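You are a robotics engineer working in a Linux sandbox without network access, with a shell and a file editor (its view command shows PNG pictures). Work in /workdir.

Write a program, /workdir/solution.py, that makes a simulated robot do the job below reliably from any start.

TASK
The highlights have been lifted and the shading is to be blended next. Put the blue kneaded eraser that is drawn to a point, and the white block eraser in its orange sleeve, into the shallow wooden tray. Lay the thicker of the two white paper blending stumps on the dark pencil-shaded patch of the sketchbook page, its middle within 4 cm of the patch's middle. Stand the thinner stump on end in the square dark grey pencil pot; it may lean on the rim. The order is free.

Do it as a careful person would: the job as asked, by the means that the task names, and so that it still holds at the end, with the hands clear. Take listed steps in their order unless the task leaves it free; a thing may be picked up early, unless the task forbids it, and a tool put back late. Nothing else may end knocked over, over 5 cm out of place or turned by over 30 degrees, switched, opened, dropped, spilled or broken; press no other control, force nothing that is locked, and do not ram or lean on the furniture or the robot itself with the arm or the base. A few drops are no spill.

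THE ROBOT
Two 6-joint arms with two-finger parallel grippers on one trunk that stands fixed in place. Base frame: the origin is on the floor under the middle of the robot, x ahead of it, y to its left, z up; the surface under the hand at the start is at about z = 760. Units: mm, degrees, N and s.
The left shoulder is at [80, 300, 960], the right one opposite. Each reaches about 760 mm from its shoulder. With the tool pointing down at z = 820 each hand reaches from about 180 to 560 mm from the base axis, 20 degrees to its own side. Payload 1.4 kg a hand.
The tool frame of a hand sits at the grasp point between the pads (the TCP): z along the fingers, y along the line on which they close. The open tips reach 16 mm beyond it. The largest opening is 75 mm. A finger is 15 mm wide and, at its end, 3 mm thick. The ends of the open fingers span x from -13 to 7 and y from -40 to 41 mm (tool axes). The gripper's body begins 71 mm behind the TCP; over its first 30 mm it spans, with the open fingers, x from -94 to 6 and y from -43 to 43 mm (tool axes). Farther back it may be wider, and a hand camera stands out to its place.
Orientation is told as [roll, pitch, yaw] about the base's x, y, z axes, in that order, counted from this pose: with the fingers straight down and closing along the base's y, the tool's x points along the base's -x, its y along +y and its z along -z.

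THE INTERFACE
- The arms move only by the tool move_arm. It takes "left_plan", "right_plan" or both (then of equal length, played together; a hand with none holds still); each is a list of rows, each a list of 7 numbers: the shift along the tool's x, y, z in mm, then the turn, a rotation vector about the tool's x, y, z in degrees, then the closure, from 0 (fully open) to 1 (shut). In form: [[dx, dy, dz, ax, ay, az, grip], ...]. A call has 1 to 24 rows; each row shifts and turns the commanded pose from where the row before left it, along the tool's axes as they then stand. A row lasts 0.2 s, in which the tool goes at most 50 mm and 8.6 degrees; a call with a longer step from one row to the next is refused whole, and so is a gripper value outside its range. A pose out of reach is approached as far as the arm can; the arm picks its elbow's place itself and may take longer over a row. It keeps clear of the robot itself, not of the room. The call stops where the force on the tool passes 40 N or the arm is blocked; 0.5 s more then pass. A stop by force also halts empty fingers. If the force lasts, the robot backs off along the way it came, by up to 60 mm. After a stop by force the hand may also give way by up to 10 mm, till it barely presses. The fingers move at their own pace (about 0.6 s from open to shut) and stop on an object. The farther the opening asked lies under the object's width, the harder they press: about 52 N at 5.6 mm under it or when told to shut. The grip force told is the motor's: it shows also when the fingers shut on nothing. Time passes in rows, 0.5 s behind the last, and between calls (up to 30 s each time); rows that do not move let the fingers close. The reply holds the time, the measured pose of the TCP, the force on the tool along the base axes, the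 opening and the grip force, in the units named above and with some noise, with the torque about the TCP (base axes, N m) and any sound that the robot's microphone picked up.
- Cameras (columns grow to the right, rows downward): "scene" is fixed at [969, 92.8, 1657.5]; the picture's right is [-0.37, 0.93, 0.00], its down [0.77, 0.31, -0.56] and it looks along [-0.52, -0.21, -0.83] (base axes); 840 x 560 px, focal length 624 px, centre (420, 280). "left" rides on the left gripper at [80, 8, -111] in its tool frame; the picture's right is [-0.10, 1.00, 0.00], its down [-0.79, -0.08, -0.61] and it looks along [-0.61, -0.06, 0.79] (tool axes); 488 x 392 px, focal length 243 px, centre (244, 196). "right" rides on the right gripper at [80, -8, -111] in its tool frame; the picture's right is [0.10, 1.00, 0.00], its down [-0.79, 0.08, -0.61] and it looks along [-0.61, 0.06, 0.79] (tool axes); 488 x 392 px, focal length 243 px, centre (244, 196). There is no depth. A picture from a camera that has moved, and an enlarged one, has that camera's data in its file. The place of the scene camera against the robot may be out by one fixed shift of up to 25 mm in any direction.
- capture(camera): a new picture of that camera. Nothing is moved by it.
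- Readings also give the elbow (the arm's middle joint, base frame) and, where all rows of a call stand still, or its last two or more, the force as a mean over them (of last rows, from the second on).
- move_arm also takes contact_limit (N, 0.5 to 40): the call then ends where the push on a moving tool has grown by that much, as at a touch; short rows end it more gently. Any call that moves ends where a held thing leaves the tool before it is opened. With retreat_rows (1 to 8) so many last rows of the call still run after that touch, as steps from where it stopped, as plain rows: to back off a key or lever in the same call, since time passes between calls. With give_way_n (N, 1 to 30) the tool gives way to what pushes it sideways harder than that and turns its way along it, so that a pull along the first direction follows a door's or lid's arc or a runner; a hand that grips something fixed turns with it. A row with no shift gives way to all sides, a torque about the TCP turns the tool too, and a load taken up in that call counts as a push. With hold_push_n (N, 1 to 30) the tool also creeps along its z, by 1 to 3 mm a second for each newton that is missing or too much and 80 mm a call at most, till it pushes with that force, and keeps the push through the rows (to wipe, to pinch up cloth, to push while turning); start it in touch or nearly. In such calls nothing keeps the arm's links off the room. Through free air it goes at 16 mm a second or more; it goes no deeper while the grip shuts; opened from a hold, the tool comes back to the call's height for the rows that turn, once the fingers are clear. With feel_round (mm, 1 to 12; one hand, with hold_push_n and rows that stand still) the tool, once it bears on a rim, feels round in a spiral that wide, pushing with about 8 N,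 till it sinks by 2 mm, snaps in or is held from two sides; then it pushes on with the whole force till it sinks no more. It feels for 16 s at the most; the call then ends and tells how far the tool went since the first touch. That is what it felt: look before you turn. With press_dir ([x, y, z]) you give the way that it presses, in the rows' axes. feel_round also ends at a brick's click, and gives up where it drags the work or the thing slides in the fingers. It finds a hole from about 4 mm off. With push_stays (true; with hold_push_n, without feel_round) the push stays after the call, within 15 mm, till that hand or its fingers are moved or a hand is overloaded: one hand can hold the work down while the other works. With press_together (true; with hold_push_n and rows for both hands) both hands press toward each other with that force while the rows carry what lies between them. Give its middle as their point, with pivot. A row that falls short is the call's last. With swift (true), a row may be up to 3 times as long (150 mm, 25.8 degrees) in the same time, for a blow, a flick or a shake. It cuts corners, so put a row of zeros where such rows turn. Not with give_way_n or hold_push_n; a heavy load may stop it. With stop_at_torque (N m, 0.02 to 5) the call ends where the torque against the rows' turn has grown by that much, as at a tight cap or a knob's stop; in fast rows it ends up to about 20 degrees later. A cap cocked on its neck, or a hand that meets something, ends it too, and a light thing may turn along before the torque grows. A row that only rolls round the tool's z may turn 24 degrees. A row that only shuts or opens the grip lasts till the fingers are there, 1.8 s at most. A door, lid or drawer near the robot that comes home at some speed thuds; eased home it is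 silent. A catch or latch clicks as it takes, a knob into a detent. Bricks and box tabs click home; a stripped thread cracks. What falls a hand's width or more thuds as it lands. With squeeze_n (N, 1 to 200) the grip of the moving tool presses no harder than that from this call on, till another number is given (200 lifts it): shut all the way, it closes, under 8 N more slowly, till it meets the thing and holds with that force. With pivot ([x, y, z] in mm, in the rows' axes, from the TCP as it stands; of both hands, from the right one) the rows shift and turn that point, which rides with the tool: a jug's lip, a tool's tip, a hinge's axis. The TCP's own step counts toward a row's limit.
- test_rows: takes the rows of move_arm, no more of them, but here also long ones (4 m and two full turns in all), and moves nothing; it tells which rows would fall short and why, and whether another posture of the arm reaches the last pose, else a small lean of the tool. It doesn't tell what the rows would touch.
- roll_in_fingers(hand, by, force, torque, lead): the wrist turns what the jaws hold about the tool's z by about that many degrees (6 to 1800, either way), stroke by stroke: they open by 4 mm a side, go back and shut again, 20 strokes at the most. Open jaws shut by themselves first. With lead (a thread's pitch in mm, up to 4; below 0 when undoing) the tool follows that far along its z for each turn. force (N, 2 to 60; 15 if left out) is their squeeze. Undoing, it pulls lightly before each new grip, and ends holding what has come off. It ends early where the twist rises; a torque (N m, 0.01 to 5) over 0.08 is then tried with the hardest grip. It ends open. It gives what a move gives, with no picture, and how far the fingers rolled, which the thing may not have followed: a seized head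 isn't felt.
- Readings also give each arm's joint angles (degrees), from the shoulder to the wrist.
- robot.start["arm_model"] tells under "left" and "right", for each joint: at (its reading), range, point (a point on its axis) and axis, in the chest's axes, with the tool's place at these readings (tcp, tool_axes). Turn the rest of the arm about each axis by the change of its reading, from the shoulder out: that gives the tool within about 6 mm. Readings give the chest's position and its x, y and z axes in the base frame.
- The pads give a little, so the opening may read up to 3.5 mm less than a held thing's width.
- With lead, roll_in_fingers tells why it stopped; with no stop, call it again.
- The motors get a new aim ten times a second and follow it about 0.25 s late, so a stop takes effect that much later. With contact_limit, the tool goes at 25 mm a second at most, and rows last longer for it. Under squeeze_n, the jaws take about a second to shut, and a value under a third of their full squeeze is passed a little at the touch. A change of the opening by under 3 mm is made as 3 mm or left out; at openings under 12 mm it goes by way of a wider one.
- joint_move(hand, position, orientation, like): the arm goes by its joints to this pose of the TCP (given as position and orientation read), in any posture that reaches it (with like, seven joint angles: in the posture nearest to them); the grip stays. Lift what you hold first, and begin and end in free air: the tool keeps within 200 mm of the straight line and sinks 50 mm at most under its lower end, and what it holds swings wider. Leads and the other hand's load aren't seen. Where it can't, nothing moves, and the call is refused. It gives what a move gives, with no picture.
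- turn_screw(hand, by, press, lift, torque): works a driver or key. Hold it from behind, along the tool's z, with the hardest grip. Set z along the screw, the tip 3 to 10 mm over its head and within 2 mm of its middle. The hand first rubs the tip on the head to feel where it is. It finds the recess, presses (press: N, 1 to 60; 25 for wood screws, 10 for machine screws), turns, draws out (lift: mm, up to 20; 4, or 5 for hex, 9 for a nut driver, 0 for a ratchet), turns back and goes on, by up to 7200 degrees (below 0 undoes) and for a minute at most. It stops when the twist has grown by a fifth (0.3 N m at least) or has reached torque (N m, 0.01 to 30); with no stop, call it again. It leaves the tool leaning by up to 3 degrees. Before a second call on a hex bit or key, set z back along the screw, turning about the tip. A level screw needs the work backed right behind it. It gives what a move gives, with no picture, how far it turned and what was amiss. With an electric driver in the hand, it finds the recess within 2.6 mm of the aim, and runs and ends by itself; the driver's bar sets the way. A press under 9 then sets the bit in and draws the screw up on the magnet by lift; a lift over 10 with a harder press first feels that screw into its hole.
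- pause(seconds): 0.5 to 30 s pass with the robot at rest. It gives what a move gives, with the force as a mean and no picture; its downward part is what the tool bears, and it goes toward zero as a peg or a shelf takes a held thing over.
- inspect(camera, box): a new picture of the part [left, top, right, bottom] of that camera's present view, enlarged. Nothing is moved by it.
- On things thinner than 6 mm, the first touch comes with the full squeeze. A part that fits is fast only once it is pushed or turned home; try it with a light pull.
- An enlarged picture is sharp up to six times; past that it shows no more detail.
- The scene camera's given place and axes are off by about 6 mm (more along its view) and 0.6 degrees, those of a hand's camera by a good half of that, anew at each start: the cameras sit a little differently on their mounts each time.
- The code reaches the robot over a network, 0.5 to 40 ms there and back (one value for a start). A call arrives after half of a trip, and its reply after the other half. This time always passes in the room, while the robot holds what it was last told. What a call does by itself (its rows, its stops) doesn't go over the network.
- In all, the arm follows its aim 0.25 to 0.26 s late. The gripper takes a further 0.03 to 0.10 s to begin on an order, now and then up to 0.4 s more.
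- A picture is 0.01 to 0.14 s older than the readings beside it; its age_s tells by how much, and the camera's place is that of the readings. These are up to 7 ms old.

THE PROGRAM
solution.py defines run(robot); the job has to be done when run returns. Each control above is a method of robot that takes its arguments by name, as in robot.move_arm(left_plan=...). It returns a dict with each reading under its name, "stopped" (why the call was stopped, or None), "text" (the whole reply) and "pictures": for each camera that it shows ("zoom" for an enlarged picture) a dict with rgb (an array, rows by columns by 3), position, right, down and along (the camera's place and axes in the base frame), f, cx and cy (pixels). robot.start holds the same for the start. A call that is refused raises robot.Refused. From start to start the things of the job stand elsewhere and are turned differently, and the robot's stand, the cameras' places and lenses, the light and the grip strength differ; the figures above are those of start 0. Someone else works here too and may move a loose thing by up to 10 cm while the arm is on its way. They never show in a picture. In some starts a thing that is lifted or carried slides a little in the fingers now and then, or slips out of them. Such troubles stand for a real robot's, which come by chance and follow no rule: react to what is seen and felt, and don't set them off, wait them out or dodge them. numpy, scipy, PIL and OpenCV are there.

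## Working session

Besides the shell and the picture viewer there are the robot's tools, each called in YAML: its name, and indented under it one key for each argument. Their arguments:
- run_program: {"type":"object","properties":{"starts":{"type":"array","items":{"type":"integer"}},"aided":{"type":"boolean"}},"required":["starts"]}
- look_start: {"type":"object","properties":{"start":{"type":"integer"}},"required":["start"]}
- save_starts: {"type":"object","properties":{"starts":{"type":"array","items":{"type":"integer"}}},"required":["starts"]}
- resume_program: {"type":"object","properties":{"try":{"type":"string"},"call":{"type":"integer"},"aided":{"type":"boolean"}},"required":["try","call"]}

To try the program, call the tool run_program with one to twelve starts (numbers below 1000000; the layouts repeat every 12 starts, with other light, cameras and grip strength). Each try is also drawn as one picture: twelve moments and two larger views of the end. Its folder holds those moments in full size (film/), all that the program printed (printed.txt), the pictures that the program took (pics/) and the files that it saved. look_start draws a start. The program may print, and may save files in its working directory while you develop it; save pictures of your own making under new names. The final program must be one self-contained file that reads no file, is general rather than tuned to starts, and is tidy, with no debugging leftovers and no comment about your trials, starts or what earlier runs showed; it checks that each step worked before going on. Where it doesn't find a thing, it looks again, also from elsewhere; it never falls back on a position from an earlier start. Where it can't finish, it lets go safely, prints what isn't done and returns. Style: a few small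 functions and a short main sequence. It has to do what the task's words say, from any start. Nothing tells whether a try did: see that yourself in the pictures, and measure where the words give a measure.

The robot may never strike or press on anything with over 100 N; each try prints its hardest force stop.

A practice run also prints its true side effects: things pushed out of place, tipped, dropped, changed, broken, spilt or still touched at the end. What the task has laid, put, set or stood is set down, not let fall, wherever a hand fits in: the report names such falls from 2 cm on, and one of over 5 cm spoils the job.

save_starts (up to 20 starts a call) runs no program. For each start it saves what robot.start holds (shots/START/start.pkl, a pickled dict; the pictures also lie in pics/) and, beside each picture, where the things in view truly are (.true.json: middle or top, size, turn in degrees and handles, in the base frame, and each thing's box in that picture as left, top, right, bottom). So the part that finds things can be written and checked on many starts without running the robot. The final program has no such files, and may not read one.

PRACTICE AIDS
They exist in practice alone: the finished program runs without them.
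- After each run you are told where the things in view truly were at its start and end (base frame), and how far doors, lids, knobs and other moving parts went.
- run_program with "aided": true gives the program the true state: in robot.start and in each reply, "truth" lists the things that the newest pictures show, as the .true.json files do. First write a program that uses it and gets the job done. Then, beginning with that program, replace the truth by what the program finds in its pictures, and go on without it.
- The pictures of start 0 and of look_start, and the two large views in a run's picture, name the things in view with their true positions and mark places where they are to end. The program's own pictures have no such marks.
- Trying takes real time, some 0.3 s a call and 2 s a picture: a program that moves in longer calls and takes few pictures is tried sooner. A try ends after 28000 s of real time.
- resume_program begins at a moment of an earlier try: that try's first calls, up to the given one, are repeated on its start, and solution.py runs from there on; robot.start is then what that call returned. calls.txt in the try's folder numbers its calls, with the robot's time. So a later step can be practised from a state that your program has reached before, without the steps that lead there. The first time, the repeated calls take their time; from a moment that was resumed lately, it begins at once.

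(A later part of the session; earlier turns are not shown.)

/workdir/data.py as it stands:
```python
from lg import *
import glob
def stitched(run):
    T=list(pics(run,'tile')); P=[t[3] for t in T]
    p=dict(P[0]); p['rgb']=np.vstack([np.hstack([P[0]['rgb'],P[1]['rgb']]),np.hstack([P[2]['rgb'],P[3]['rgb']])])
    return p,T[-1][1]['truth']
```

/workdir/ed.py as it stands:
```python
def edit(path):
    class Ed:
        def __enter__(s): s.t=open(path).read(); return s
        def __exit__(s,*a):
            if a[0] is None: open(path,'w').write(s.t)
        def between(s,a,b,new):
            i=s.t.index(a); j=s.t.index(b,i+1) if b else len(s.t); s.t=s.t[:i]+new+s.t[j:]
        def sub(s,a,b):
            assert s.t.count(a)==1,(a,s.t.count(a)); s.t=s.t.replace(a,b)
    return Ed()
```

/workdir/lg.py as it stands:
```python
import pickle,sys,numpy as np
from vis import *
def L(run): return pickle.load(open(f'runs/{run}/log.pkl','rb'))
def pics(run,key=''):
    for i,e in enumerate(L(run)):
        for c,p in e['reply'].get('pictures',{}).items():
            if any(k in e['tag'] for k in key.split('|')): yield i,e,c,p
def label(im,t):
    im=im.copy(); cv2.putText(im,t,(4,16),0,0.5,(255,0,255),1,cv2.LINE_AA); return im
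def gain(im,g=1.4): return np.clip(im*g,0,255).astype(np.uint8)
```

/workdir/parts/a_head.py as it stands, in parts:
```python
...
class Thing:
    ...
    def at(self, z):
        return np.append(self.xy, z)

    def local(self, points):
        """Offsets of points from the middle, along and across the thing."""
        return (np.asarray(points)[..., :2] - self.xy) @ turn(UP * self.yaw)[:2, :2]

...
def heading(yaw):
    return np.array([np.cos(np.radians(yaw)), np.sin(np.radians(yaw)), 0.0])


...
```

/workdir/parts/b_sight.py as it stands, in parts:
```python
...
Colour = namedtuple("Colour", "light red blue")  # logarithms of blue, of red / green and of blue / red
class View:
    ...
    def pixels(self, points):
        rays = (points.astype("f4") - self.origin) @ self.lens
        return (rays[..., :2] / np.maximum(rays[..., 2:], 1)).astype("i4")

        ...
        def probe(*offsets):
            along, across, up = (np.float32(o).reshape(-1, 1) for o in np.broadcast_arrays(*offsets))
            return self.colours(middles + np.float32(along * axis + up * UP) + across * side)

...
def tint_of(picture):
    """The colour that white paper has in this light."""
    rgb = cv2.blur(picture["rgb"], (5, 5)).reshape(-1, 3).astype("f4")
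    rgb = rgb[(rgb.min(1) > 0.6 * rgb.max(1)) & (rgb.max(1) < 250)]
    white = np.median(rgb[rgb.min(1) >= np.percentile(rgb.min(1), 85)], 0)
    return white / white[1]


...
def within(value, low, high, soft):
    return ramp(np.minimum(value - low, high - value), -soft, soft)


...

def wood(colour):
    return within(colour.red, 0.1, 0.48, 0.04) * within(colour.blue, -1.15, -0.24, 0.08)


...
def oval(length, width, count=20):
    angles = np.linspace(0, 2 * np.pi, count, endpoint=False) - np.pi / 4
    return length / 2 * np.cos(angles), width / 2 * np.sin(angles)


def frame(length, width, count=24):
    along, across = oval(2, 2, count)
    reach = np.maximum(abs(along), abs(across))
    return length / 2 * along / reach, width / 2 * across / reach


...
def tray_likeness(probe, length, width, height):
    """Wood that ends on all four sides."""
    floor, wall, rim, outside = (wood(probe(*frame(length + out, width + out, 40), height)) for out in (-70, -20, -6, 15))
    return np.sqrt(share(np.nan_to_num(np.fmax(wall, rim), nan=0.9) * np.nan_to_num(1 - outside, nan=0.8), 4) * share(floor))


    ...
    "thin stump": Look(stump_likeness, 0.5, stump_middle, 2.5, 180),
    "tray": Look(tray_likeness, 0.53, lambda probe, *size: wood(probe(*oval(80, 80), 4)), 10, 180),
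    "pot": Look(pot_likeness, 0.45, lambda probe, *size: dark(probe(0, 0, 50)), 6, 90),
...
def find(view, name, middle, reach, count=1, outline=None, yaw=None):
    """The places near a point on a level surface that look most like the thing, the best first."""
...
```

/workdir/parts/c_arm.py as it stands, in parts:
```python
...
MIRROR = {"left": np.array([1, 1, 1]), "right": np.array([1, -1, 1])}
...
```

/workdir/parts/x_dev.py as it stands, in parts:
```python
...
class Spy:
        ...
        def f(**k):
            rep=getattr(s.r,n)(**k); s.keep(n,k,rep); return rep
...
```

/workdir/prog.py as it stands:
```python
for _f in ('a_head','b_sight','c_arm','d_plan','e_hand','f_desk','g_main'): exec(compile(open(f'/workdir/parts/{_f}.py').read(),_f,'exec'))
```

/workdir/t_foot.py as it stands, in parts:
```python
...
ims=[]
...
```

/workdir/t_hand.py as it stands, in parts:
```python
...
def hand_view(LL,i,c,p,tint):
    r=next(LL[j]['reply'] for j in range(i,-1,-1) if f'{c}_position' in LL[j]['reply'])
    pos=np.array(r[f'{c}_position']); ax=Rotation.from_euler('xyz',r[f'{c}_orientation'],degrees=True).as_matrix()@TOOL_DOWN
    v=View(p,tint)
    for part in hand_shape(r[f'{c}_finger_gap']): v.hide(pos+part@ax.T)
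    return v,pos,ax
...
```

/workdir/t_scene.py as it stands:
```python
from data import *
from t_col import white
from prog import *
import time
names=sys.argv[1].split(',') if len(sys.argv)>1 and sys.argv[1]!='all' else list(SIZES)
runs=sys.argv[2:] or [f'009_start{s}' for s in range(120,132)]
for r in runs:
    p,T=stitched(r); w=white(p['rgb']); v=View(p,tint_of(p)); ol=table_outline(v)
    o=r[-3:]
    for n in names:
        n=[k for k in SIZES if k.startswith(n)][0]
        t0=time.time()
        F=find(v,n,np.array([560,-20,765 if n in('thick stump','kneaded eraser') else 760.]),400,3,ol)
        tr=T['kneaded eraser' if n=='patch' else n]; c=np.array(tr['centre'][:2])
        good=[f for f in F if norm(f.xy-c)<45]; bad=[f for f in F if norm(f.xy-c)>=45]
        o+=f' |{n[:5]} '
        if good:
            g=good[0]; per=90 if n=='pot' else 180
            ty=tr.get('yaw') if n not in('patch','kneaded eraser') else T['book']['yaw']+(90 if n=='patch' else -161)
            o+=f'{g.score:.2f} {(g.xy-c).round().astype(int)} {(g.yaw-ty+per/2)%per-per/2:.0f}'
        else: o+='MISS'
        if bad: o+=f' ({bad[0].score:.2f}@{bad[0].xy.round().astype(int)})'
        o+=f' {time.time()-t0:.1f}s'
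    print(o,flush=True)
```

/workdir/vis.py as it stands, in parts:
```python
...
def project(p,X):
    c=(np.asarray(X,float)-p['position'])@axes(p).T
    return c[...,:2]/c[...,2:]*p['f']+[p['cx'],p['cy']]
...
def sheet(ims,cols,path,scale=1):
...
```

run_program:
  starts: [20,21]
  aided: true

```text
start 20: the program ran to its end; ended at 316 s after 240 calls; force stops 0; side effects: none; picture: runs/010_start20/film.png
truly, at the start (base frame, mm): pointed kneaded eraser middle [384.0, -145.0, 772.0]; wooden tool tray middle [355.0, 65.0, 769.0], turned 11.0 degrees; white block eraser middle [382.0, 234.0, 766.0], turned -79.0 degrees; thick blending stump middle [460.0, -270.0, 771.0], turned -180.0 degrees; sketchbook middle [499.0, -264.0, 763.0], turned 179.0 degrees; thin blending stump middle [572.0, 232.0, 764.0], turned -163.0 degrees; pencil pot middle [724.0, 71.0, 809.0], turned -84.0 degrees; phone volume key middle [477.0, -188.0, 771.0], slid to -0.0 (shut 0.0, open 1.0); thin paper sheet middle [555.0, -260.0, 765.0], its own corners [[709.0, -54.0, 764.0], [432.0, -35.0, 765.0], [401.0, -472.0, 765.0], [680.0, -464.0, 765.0]], 100% lying open; mobile phone middle [516.0, -149.0, 771.0], turned 179.0 degrees; plain wooden pencil middle [724.0, -389.0, 763.0], turned 85.0 degrees; yellow pencil middle [680.0, -548.0, 764.0], turned -108.0 degrees; dark green pencil middle [701.0, -535.0, 764.0], turned -102.0 degrees; round kneaded eraser middle [779.0, -346.0, 769.0]; clear wrapper middle [783.0, -352.0, 761.0], its own corners [[802.0, -336.0, 760.0], [764.0, -327.0, 760.0], [765.0, -369.0, 761.0], [806.0, -373.0, 762.0]], 100% lying open; sketchbook cover middle [482.0, -694.0, 763.0], turned to 0.0 degrees (shut 180.0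, open 0.0)
truly, at the end (base frame, mm): pointed kneaded eraser middle [292.0, 62.0, 770.0]; wooden tool tray middle [355.0, 65.0, 769.0], turned 11.0 degrees; white block eraser middle [383.0, 71.0, 770.0], turned -5.0 degrees; thick blending stump middle [388.0, -167.0, 771.0], turned -100.0 degrees; sketchbook middle [499.0, -264.0, 763.0], turned 179.0 degrees; thin blending stump middle [747.0, 74.0, 827.0], turned -171.0 degrees; pencil pot middle [724.0, 71.0, 809.0], turned -84.0 degrees; sketchbook cover middle [482.0, -694.0, 763.0], turned to -0.0 degrees (shut 180.0, open 0.0)
truly, parts that move: phone volume key slides from 0 (shut) to 1 (open) mm: -0 at the start, -0 to -0 on the way, -0 at the end; sketchbook cover turns from 180 (shut) to 0 (open) degrees: 0 at the start, 0 to 0 on the way, -0 at the end; phone power key slides from 0 (shut) to 1 (open) mm: -0 at the start, -0 to -0 on the way, -0 at the end; plain ear cup turns from 0 (shut) to 95 (open) degrees: 0 at the start, 0 to 0 on the way, 0 at the end; keyed ear cup turns from 0 (shut) to 95 (open) degrees: 0 at the start, 0 to 0 on the way, 0 at the end; headphones power key slides from 0 (shut) to 1 (open) mm: -0 at the start, -0 to -0 on the way, -0 at the end
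The kneaded eraser is at the tray.
The block eraser is at the tray.
The thick stump is at the patch.
The thin stump is at the pot.

start 21: the program ran to its end; ended at 385 s after 248 calls; force stops 0; side effects: none; picture: runs/010_start21/film.png
truly, at the start (base frame, mm): pointed kneaded eraser middle [536.0, -127.0, 772.0]; wooden tool tray middle [333.0, 16.0, 769.0], turned -13.0 degrees; white block eraser middle [415.0, 188.0, 766.0], turned 78.0 degrees; thick blending stump middle [417.0, -211.0, 771.0], turned 94.0 degrees; sketchbook middle [426.0, -249.0, 763.0], turned 93.0 degrees; thin blending stump middle [495.0, 172.0, 764.0], turned 120.0 degrees; pencil pot middle [688.0, 51.0, 809.0], turned -178.0 degrees; thin paper sheet middle [433.0, -306.0, 765.0], its own corners [[649.0, -444.0, 764.0], [649.0, -167.0, 765.0], [211.0, -167.0, 765.0], [239.0, -444.0, 765.0]], 100% lying open; mobile phone middle [542.0, -259.0, 771.0], turned 93.0 degrees; plain wooden pencil middle [674.0, -439.0, 763.0], turned 85.0 degrees; round kneaded eraser middle [729.0, -396.0, 769.0]; clear wrapper middle [733.0, -402.0, 761.0], its own corners [[752.0, -386.0, 760.0], [714.0, -377.0, 760.0], [715.0, -419.0, 761.0], [756.0, -423.0, 762.0]], 100% lying open; keyed ear cup middle [771.0, -222.0, 800.0], turned to 0.0 degrees (shut 0.0, open 95.0); yellow pencil middle [630.0, -598.0, 764.0], turned -108.0 degrees; dark green pencil middle [651.0, -585.0, 764.0], turned -102.0 degrees; plain ear cup middle [749.0, -130.0, 801.0], turned to 0.0 degrees (shut 0.0, open 95.0)
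truly, at the end (base frame, mm): pointed kneaded eraser middle [370.0, -2.0, 770.0]; wooden tool tray middle [333.0, 14.0, 769.0], turned -12.0 degrees; white block eraser middle [303.0, 21.0, 770.0], turned 18.0 degrees; thick blending stump middle [527.0, -129.0, 771.0], turned 0.0 degrees; sketchbook middle [426.0, -249.0, 763.0], turned 93.0 degrees; thin blending stump middle [502.0, 174.0, 764.0], turned 120.0 degrees; pencil pot middle [688.0, 51.0, 809.0], turned -178.0 degrees; thin paper sheet middle [434.0, -306.0, 765.0], its own corners [[650.0, -445.0, 764.0], [650.0, -167.0, 765.0], [212.0, -167.0, 765.0], [239.0, -444.0, 765.0]], 100% lying open
truly, parts that move: keyed ear cup turns from 0 (shut) to 95 (open) degrees: 0 at the start, 0 to 0 on the way, 0 at the end; plain ear cup turns from 0 (shut) to 95 (open) degrees: 0 at the start, 0 to 0 on the way, 0 at the end; phone power key slides from 0 (shut) to 1 (open) mm: -0 at the start, -0 to -0 on the way, -0 at the end; phone volume key slides from 0 (shut) to 1 (open) mm: -0 at the start, -0 to -0 on the way, -0 at the end; sketchbook cover turns from 180 (shut) to 0 (open) degrees: -2 at the start, -2 to -2 on the way, -2 at the end; headphones power key slides from 0 (shut) to 1 (open) mm: -0 at the start, -0 to -0 on the way, -0 at the end
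Setback with the thin stump: a pose is out of reach
Setback with the thin stump: a pose is out of reach
Setback with the thin stump: a pose is out of reach
Setback with the thin stump: a pose is out of reach
Setback with the thin stump: a pose is out of reach
Setback with the thin stump: the hand met something on its way down
The kneaded eraser is at the tray.
The block eraser is at the tray.
The thick stump is at the patch.
Not done: the thin stump is not at the pot.
```

```bash
cd /workdir; cat runs/010_start20/dbg.txt | cut -c1-250; echo; cat runs/010_start21/dbg.txt | cut -c1-220 | head -75
```

```text
6 survey [0. 0.] [] headp 0.61 [779. -53.] -4|tray 0.99 (-12,-9,1)|patch 0.89 [ 375. -164.] 85|pot 0.98 (6,-10,-2)|knead 0.97 (-18,-7,0)|block 1.00 (8,-11,-2)|thick 0.85 (16,14,1)|thin  0.94 (15,4,1)
6 plan kneaded eraser right -4 180 0 0 
9  sight check knead 1.00 (2,-6,0)
13  sight pick knead 1.00 (2,-3,0)
16  sight pick knead 1.00 (3,-2,0)
23  touch [-0. -0.  4.] 49.0
26  gap 9.4
28  sight check tray 0.58 (-33,-1,7)
30  sight check tray 0.63 (1,9,5)
32  sight check tray 0.56 (-21,0,5)
44  touch [-1.  0.  9.] 6.4
53  sight survey knead 0.80 (-8,-4,0)
53 survey [9. 1.] ['knead'] headp 0.61 [752. -60.] 2|tray 0.89 (-3,-9,2)|patch 1.00 [ 384. -163.] 85|pot 0.96 (6,-2,-0)|knead 0.80 (-8,-4,0)|block 1.00 (9,-2,-2)|thick 0.86 (8,13,1)|thin  0.93 (6,6,1)
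53 plan block eraser left 0 180 0 0 
56  sight check block 1.00 (1,-2,-2)
60  sight pick block 1.00 (-3,0,0)
63  sight pick block 1.00 (-4,1,-1)
74  touch [ 1.  1. -5.] 46.1
77  gap 20.2
80  sight check tray 0.61 (-12,-0,-1)
90  touch [-2.  1.  5.] 20.2
99  sight survey knead 0.80 (-10,5,0)
99  sight survey block 1.00 (-11,-2,-2)
99 survey [3. 7.] ['block', 'knead'] headp 0.63 [776. -80.] 0|tray 0.88 (-6,-3,1)|patch 1.00 [ 377. -156.] 86|pot 0.95 (-1,-6,2)|knead 0.80 (-10,5,0)|block 1.00 (-11,-2,-2)|thick 0.84 (14,6,1)|thin  0.94 (10,-2,1)
99 plan thick stump right 0 180 0 0 
101  sight check thick 0.62 (1,4,3)
105  sight pick thick 0.58 (1,1,4)
108  sight pick thick 0.45 (0,-0,4)
117  touch [ 0. -1.  4.] 35.8
120  gap 10.9
122  sight check patch 0.55 [ 392. -167.] 84
134  touch [ 0. -1.  6.] 10.8
143  sight survey knead 0.79 (-4,1,0)
143  sight survey block 1.00 (-3,-1,-2)
143  sight survey thick 1.00 (6,-11,-0)
143 survey [11.  7.] ['block', 'knead', 'thick'] headp 0.60 [752. -68.] -8|tray 0.88 (2,-4,1)|patch 1.00 [ 388. -155.] 85|pot 0.97 (0,3,-2)|knead 0.79 (-4,1,0)|block 1.00 (-3,-1,-2)|thick 1.00 (6,-11,-0)|thin  0.93 (1,0,1)
143 plan thin stump left -20 180 10 0 RELAY
145  sight check thin  0.72 (12,0,0)
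149  sight pick thin  0.70 (11,-1,0)
152  sight pick thin  0.69 (8,-4,0)
161  touch [ 1. -0. -2.] 33.0
164  gap 6.6
177  touch [-0.  1. -3.] 6.6
185  sight survey knead 0.79 (-7,2,0)
185  sight survey block 1.00 (-8,-2,-2)
185  sight survey thick 1.00 (10,-15,-0)
185 survey [7. 7.] ['block', 'knead', 'thick'] headp 0.56 [803. -66.] 3|tray 0.87 (-2,-5,1)|patch 1.00 [ 382. -156.] 86|pot 0.93 (1,-2,-1)|knead 0.79 (-7,2,0)|block 1.00 (-8,-2,-2)|thick 1.00 (10,-15,-0)|thin  1.00 (3,-0,0)
185 plan thin stump left 42 180 0 0 
187  sight check thin  0.93 (9,2,-0)
191  sight pick thin  0.79 (6,-1,-1)
194  sight pick thin  0.82 (4,-2,-0)
203  touch [ 1. -1. -2.] 31.8
206  gap 6.7
212  sight hover_over_pot pot 0.95 (0,-6,-2)
212  foot [-16.  -4.  11.] [725.  69. 919.] {'centre': [729.0, 66.0, 987.0], 'yaw': -169.0, 'tilt': 80, 'foot_top_z': [923.0, 1052.0]}
219  foot [ 2. -3. -2.] [721.  70. 880.] {'centre': [741.0, 70.0, 936.0], 'yaw': -172.0, 'tilt': 79, 'foot_top_z': [872.0, 1001.0]}
230  touch [1. 1. 6.] 6.7
240  sight survey knead 0.79 (-10,1,0)
240  sight survey block 1.00 (-10,-3,-1)
240  sight survey thick 1.00 (12,-17,-0)
240 survey [5. 6.] ['block', 'knead', 'thick', 'thin '] headp 0.61 [792. -74.] 0|tray 0.89 (-3,-4,-0)|patch 1.00 [ 380. -157.] 85|pot 0.93 (-0,-5,2)|knead 0.79 (-10,1,0)|block 1.00 (-10,-3,-1)|thick 1.00 (12,-17,-0)
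240 end kneaded eraser [-62.   9.] 770.0 None
240 end block eraser [29.  1.] 770.0 0
240 end thick stump [388.0, -167.0, 771.0] 771.0 0
240 end thin stump [-1. 23.] 827.0 74

6 survey [0. 0.] [] headp 1.00 [ 784. -128.] 3|tray 0.96 (26,-13,3)|patch 1.00 [ 547. -147.] 1|pot 0.88 (-17,16,2)|knead 1.00 (25,8,0)|block 1.00 (-15,-21,-2)|thick 0.89 (-22,-15,0)|thin  1.00 (-23,-4,1)
6 plan kneaded eraser right -4 0 0 -6 
9  sight check knead 1.00 (0,-2,0)
13  sight pick knead 1.00 (-1,-4,0)
16  sight pick knead 1.00 (1,-5,0)
23  touch [2. 2. 4.] 49.0
26  gap 9.7
28  sight check tray 0.71 (3,5,-1)
39  touch [2. 0. 7.] 7.9
48  sight survey knead 1.00 (-0,1,0)
48 survey [-19.  21.] ['knead'] headp 1.00 [ 770. -137.] -2|tray 0.88 (2,2,-0)|patch 1.00 [ 528. -127.] -0|pot 0.80 (1,-5,2)|knead 1.00 (-0,1,0)|block 1.00 (1,2,-1)|thick 0.89 (2,3,-0)|thin  1.00 (4,2,1)
48 plan block eraser left -10 180 0 0 
51  sight check block 1.00 (-7,-5,-2)
55  sight pick block 1.00 (-11,-3,-1)
58  sight pick block 1.00 (-13,-1,-1)
66  touch [ 1.  1. -0.] 46.1
69  gap 20.9
71  sight check tray 0.72 (-0,-17,2)
81  touch [-1.  0.  4.] 20.2
90  sight survey knead 1.00 (2,-5,0)
90  sight survey block 1.00 (-5,-5,-1)
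90 survey [-19.  15.] ['block', 'knead'] headp 1.00 [ 759. -106.] 2|tray 0.86 (4,-3,1)|patch 1.00 [ 528. -132.] 0|pot 0.82 (2,-0,2)|knead 1.00 (2,-5,0)|block 1.00 (-5,-5,-1)|thick 0.88 (-6,3,0)|thin  1.00 (-1,5,1)
90 plan thick stump right 0 180 10 0 
92  sight check thick 0.65 (4,3,-3)
96  sight pick thick 0.86 (1,4,-3)
99  sight pick thick 0.62 (1,4,-3)
108  touch [ 3. -0.  4.] 34.9
111  gap 10.8
114  sight check patch 0.53 [ 525. -123.] -3
125  touch [0. 1. 4.] 10.8
133  sight survey knead 1.00 (-1,0,0)
133  sight survey block 1.00 (-4,0,-1)
133  sight survey thick 1.00 (0,-2,2)
133 survey [-19.  21.] ['block', 'knead', 'thick'] headp 1.00 [ 769. -139.] -4|tray 0.88 (-1,3,2)|patch 1.00 [ 528. -126.] -1|pot 0.79 (2,-6,2)|knead 1.00 (-1,0,0)|block 1.00 (-4,0,-1)|thick 1.00 (0,-2,2)|thin  1.00 (4,2
133 plan thin stump left -42 0 0 0 
136  sight check thin  1.00 (-6,-5,1)
137 SETBACK a pose is out of reach
143  sight survey knead 1.00 (-0,-1,0)
143  sight survey block 1.00 (-4,-1,-1)
143  sight survey thick 1.00 (-1,-3,2)
143 survey [-19.  19.] ['block', 'knead', 'thick'] headp 1.00 [ 772. -139.] -1|tray 0.89 (3,-1,-1)|patch 1.00 [ 528. -128.] -1|pot 0.81 (2,-4,2)|knead 1.00 (-0,-1,0)|block 1.00 (-4,-1,-1)|thick 1.00 (-1,-3,2)|thin  1.00 
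143 plan thin stump left -42 0 0 0 
146  sight check thin  0.98 (-5,-6,1)
147 SETBACK a pose is out of reach
153  sight survey knead 1.00 (1,-2,0)
153  sight survey block 1.00 (-4,-2,-1)
153  sight survey thick 1.00 (-0,-5,2)
153 survey [-19.  18.] ['block', 'knead', 'thick'] headp 1.00 [ 761. -104.] 3|tray 0.87 (3,-2,-1)|patch 1.00 [ 528. -130.] -0|pot 0.84 (2,-3,2)|knead 1.00 (1,-2,0)|block 1.00 (-4,-2,-1)|thick 1.00 (-0,-5,2)|thin  1.00 (1
153 plan thin stump left -42 0 0 0 
156  sight check thin  1.00 (-5,-5,1)
157 SETBACK a pose is out of reach
163  sight survey knead 1.00 (2,-3,0)
163  sight survey block 1.00 (-4,-4,-1)
163  sight survey thick 1.00 (-3,-6,2)
163 survey [-18.  16.] ['block', 'knead', 'thick'] headp 1.00 [ 758. -104.] 0|tray 0.83 (4,-1,0)|patch 1.00 [ 530. -131.] 359|pot 0.76 (-0,-1,0)|knead 1.00 (2,-3,0)|block 1.00 (-4,-4,-1)|thick 1.00 (-3,-6,2)|thin  1.00 (
163 plan thin stump left -42 0 0 0 
166  sight check thin  0.96 (-6,-5,1)
167 SETBACK a pose is out of reach
173  sight survey knead 1.00 (5,-2,0)
173  sight survey block 1.00 (-2,-5,-1)
173  sight survey thick 1.00 (3,-6,2)
173 survey [-16.  16.] ['block', 'knead', 'thick'] headp 1.00 [ 762. -108.] 1|tray 0.86 (3,-2,-0)|patch 1.00 [ 532. -131.] 359|pot 0.84 (-1,-1,2)|knead 1.00 (5,-2,0)|block 1.00 (-2,-5,-1)|thick 1.00 (3,-6,2)|thin  1.00 (
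173 plan thin stump left -42 0 0 0 
176  sight check thin  0.96 (-6,-6,1)
177 SETBACK a pose is out of reach
183  sight survey knead 1.00 (6,-2,0)
183  sight survey block 1.00 (1,-6,-1)
183  sight survey thick 1.00 (4,-6,2)
183 survey [-13.  16.] ['block', 'knead', 'thick'] headp 1.00 [ 779. -141.] -0|tray 0.83 (11,-1,-1)|patch 1.00 [ 534. -131.] 0|pot 0.84 (-4,-1,2)|knead 1.00 (6,-2,0)|block 1.00 (1,-6,-1)|thick 1.00 (4,-6,2)|thin  1.00 (-
183 plan thin stump left -42 0 0 6 
186  sight check thin  1.00 (-7,-4,1)
190  sight pick thin  0.78 (-6,-1,1)
193  sight pick thin  0.78 (-5,1,1)
202  touch [ 3. -2.  3.] 33.1
205  gap 6.8
```

```bash
cd /workdir && tail -n +76 runs/010_start21/dbg.txt | cut -c1-200; cat > t_pics.py <<'E'
from data import *
run=sys.argv[1]; LL=L(run); ims=[]
for a in sys.argv[2:]:
    i=int(a); P=LL[i]['reply']['pictures']
    if 'zoom' in P:
        R=[LL[j]['reply']['pictures']['zoom'] for j in range(i-3,i+1)]
        p=dict(R[0],rgb=np.vstack([np.hstack([R[0]['rgb'],R[1]['rgb']]),np.hstack([R[2]['rgb'],R[3]['rgb']])]))
        n=LL[i]['tag'].split(':')[1]; T=LL[i]['truth']; c=np.array(T['pot' if n=='thin stump' else 'tray']['centre'])+[0,0,50*(n=='thin stump')]
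        u=project(p,c).astype(int); u=np.clip(u,[244,196],[1680-244,1120-196]); im=p['rgb'][u[1]-196:u[1]+196,u[0]-244:u[0]+244]
    else: im=list(P.values())[0]['rgb']
    ims.append(label(gain(im,1.25),a+' '+LL[i]['tag'][-30:]))
sheet(ims,min(4,len(ims)),'v/a.png')
E
python t_pics.py 010_start20 28 30 32 80 212 219 240
```

```text
211  sight hover_over_pot pot 0.76 (-6,-0,-0)
211  foot [10.  5. -4.] [695.  48. 917.] {'centre': [701.0, 42.0, 968.0], 'yaw': 106.0, 'tilt': 80, 'foot_top_z': [903.0, 1033.0]}
218  foot [ 1.  4. -1.] [692.  47. 874.] {'centre': [691.0, 39.0, 929.0], 'yaw': 109.0, 'tilt': 80, 'foot_top_z': [864.0, 994.0]}
225 SETBACK the hand met something on its way down
239  touch [ 2. -0. -3.] 6.8
248  sight survey knead 1.00 (9,-1,0)
248  sight survey block 1.00 (3,-7,-1)
248  sight survey thick 1.00 (6,-6,2)
248 survey [-11.  16.] ['block', 'knead', 'thick'] headp 1.00 [ 775. -113.] 2|tray 0.88 (11,-4,-1)|patch 1.00 [ 536. -131.] -1|pot 0.84 (-6,-1,2)|knead 1.00 (9,-1,0)|block 1.00 (3,-7,-1)|thick 1.00 (6
248 end kneaded eraser [40. -8.] 770.0 None
248 end block eraser [-31.   1.] 770.0 0
248 end thick stump [527.0, -129.0, 771.0] 771.0 0
248 end thin stump [ 182. -129.] 764.0 30
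```

View /workdir/v/a.png

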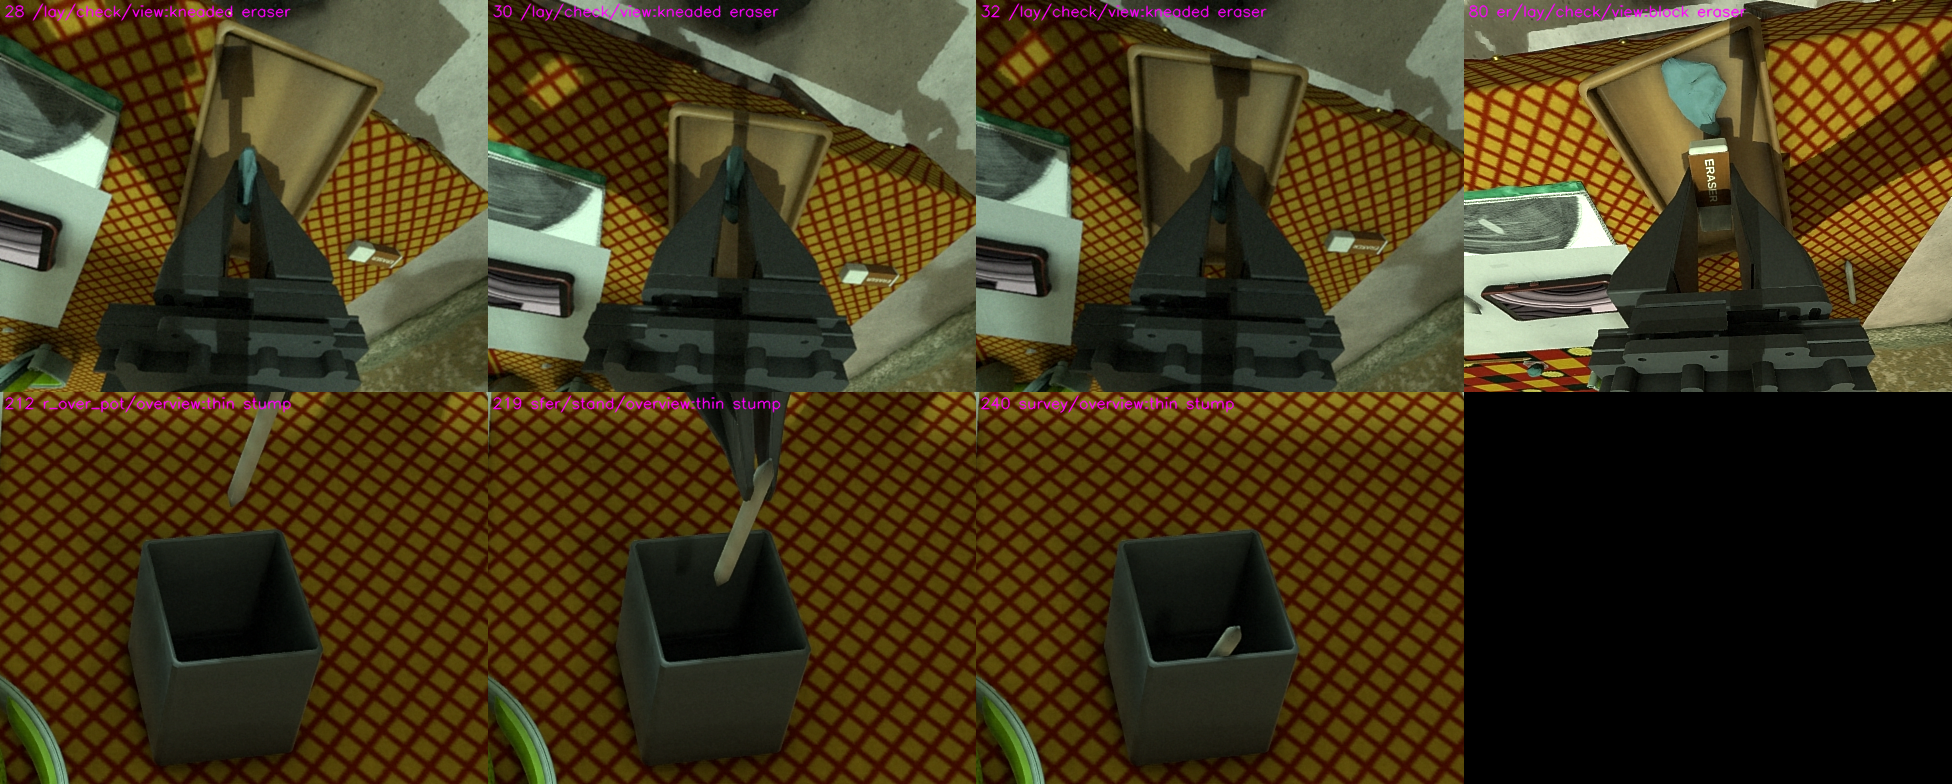

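```bash
cd /workdir && cat > t_wood.py <<'E'
from t_hand import *
def hand_pics(tagkey):
    for r in sorted(x[5:] for x in glob.glob('runs/0*') if x[5:8]>='005'):
        try: LL=L(r)
        except Exception: continue
        tint=tint_of(LL[0]['reply']['pictures']['scene'])
        for i,e in enumerate(LL):
            for c,p in e['reply'].get('pictures',{}).items():
                if i and c in MIRROR and any(k in e['tag'] for k in tagkey.split('|')): yield r,i,e,p,hand_view(LL,i,c,p,tint)[0]
if __name__=='__main__':
  o={}
  for r,i,e,p,v in hand_pics('above|lay/check'):
    if 'stump' in e['tag'] or 'tray' not in e['truth']: continue
    T=e['truth']['tray']; t=Thing('tray',np.array(T['centre'][:2]),T['yaw'])
    F=find(v,'tray',t.at(763.),130,2); f=F[0]; d=t.local(f.xy)
    o.setdefault(r,[]).append(f'{f.score:.2f}({d[0]:.0f},{d[1]:.0f},{(f.yaw-t.yaw+90)%180-90:.0f})[{F[1].score:.2f}]')
  for r in o: print(r,*o[r])
E
python - <<'E'
from ed import edit
with edit('parts/b_sight.py') as e:
    e.sub('''def wood(colour):
    return within(colour.red, 0.1, 0.48, 0.04) * within(colour.blue, -1.15, -0.24, 0.08)
''','''def wood(colour, glare=0.0):
    return within(colour.red, 0.16 - glare / 3, 0.48, 0.04) * within(colour.blue, -1.15, glare - 0.42, 0.08)
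''')
    e.sub('''    floor, wall, rim, outside = (wood(probe(*frame(length + out, width + out, 40), height)) for out in (-70, -20, -6, 15))
''','''    floor, wall, rim, outside = (wood(probe(*frame(length + out, width + out, 40), height), glare)
                                 for out, glare in ((-70, 0.2), (-20, 0.1), (-6, 0.1), (15, 0)))
''')
    e.sub("wood(probe(*oval(80, 80), 4))","wood(probe(*oval(80, 80), 4), 0.2)")
E
python t_wood.py; python t_scene.py tray | awk '{printf "%s ", $3}'
```

```text
0.99 1.00 0.98 1.00 0.93 0.94 0.99 1.00 1.00 0.99 0.94 0.98 Traceback (most recent call last):
  File "/workdir/t_wood.py", line 12, in <module>
    for r,i,e,p,v in hand_pics('above|lay/check'):
                     ~~~~~~~~~^^^^^^^^^^^^^^^^^^^
  File "/workdir/t_wood.py", line 6, in hand_pics
    tint=tint_of(LL[0]['reply']['pictures']['scene'])
                 ~~~~~~~~~~~~~~~~~~~~~~~~~~^^^^^^^^^
KeyError: 'scene'
```

```bash
cd /workdir && sed -i "s/        tint=tint_of(LL\[0\]/        if 'scene' not in LL[0]['reply'].get('pictures',{}): continue\n        tint=tint_of(LL[0]/" t_wood.py && python t_wood.py
```

```text
005_start0 0.62(1,18,-3)[0.36] 0.69(-5,5,1)[0.47]
005_start3 0.74(11,-5,-1)[0.36] 0.69(-12,9,0)[0.47]
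005_start4 0.72(-5,-3,-3)[0.50]
008_start1 0.69(-0,-29,2)[0.44] 0.65(-19,-7,-3)[0.47]
008_start2 0.73(11,-11,-1)[0.48] 0.60(-6,20,-1)[0.45]
008_start4 0.77(-6,2,-1)[0.42] 0.64(-1,-3,2)[0.48]
008_start5 0.72(7,-16,-3)[0.46] 0.64(-18,12,-3)[0.36]
008_start7 0.70(-3,-3,3)[0.41] 0.66(17,-2,1)[0.31]
008_start9 0.65(-2,11,-2)[0.39] 0.70(-7,-22,-3)[0.46]
010_start20 0.74(-2,3,4)[0.45] 0.63(-25,1,-3)[0.48] 0.72(3,2,3)[0.48] 0.60(-39,-1,-2)[0.48]
010_start21 0.71(3,4,-1)[0.46] 0.72(0,-16,1)[0.48]
```

```bash
cd /workdir && cat > t_goal2.py <<'E'
from t_wood import *
ims=[]
for r,i,e,p,v in hand_pics('lay/check'):
        if 'stump' in e['tag'] or r!='010_start20': continue
        T=e['truth']['tray']; t=Thing('tray',np.array(T['centre'][:2]),T['yaw'])
        f=find(v,'tray',t.at(763.),130,1)[0]
        im=gain(p['rgb'],1.2).copy()
        C=Colour(*v.layers); im2=(np.nan_to_num(np.dstack([wood(C),wood(C,0.1),wood(C,0.2)]),nan=0.4)*255).astype('u1').copy()
        for out in (-6,15):
            a,b=frame(190+out,110+out,40); P=f.at(781)+a[:,None]*f.axis+b[:,None]*heading(f.yaw+90)
            for u in v.pixels(P):
                for I in (im,im2): cv2.circle(I,tuple(map(int,u)),2,(255,0,255) if out<0 else (0,255,0),-1)
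        ims+=[im,im2]
sheet(ims,4,'v/ab.png',0.8)
E
python t_goal2.py
```

```text
(no output)
```

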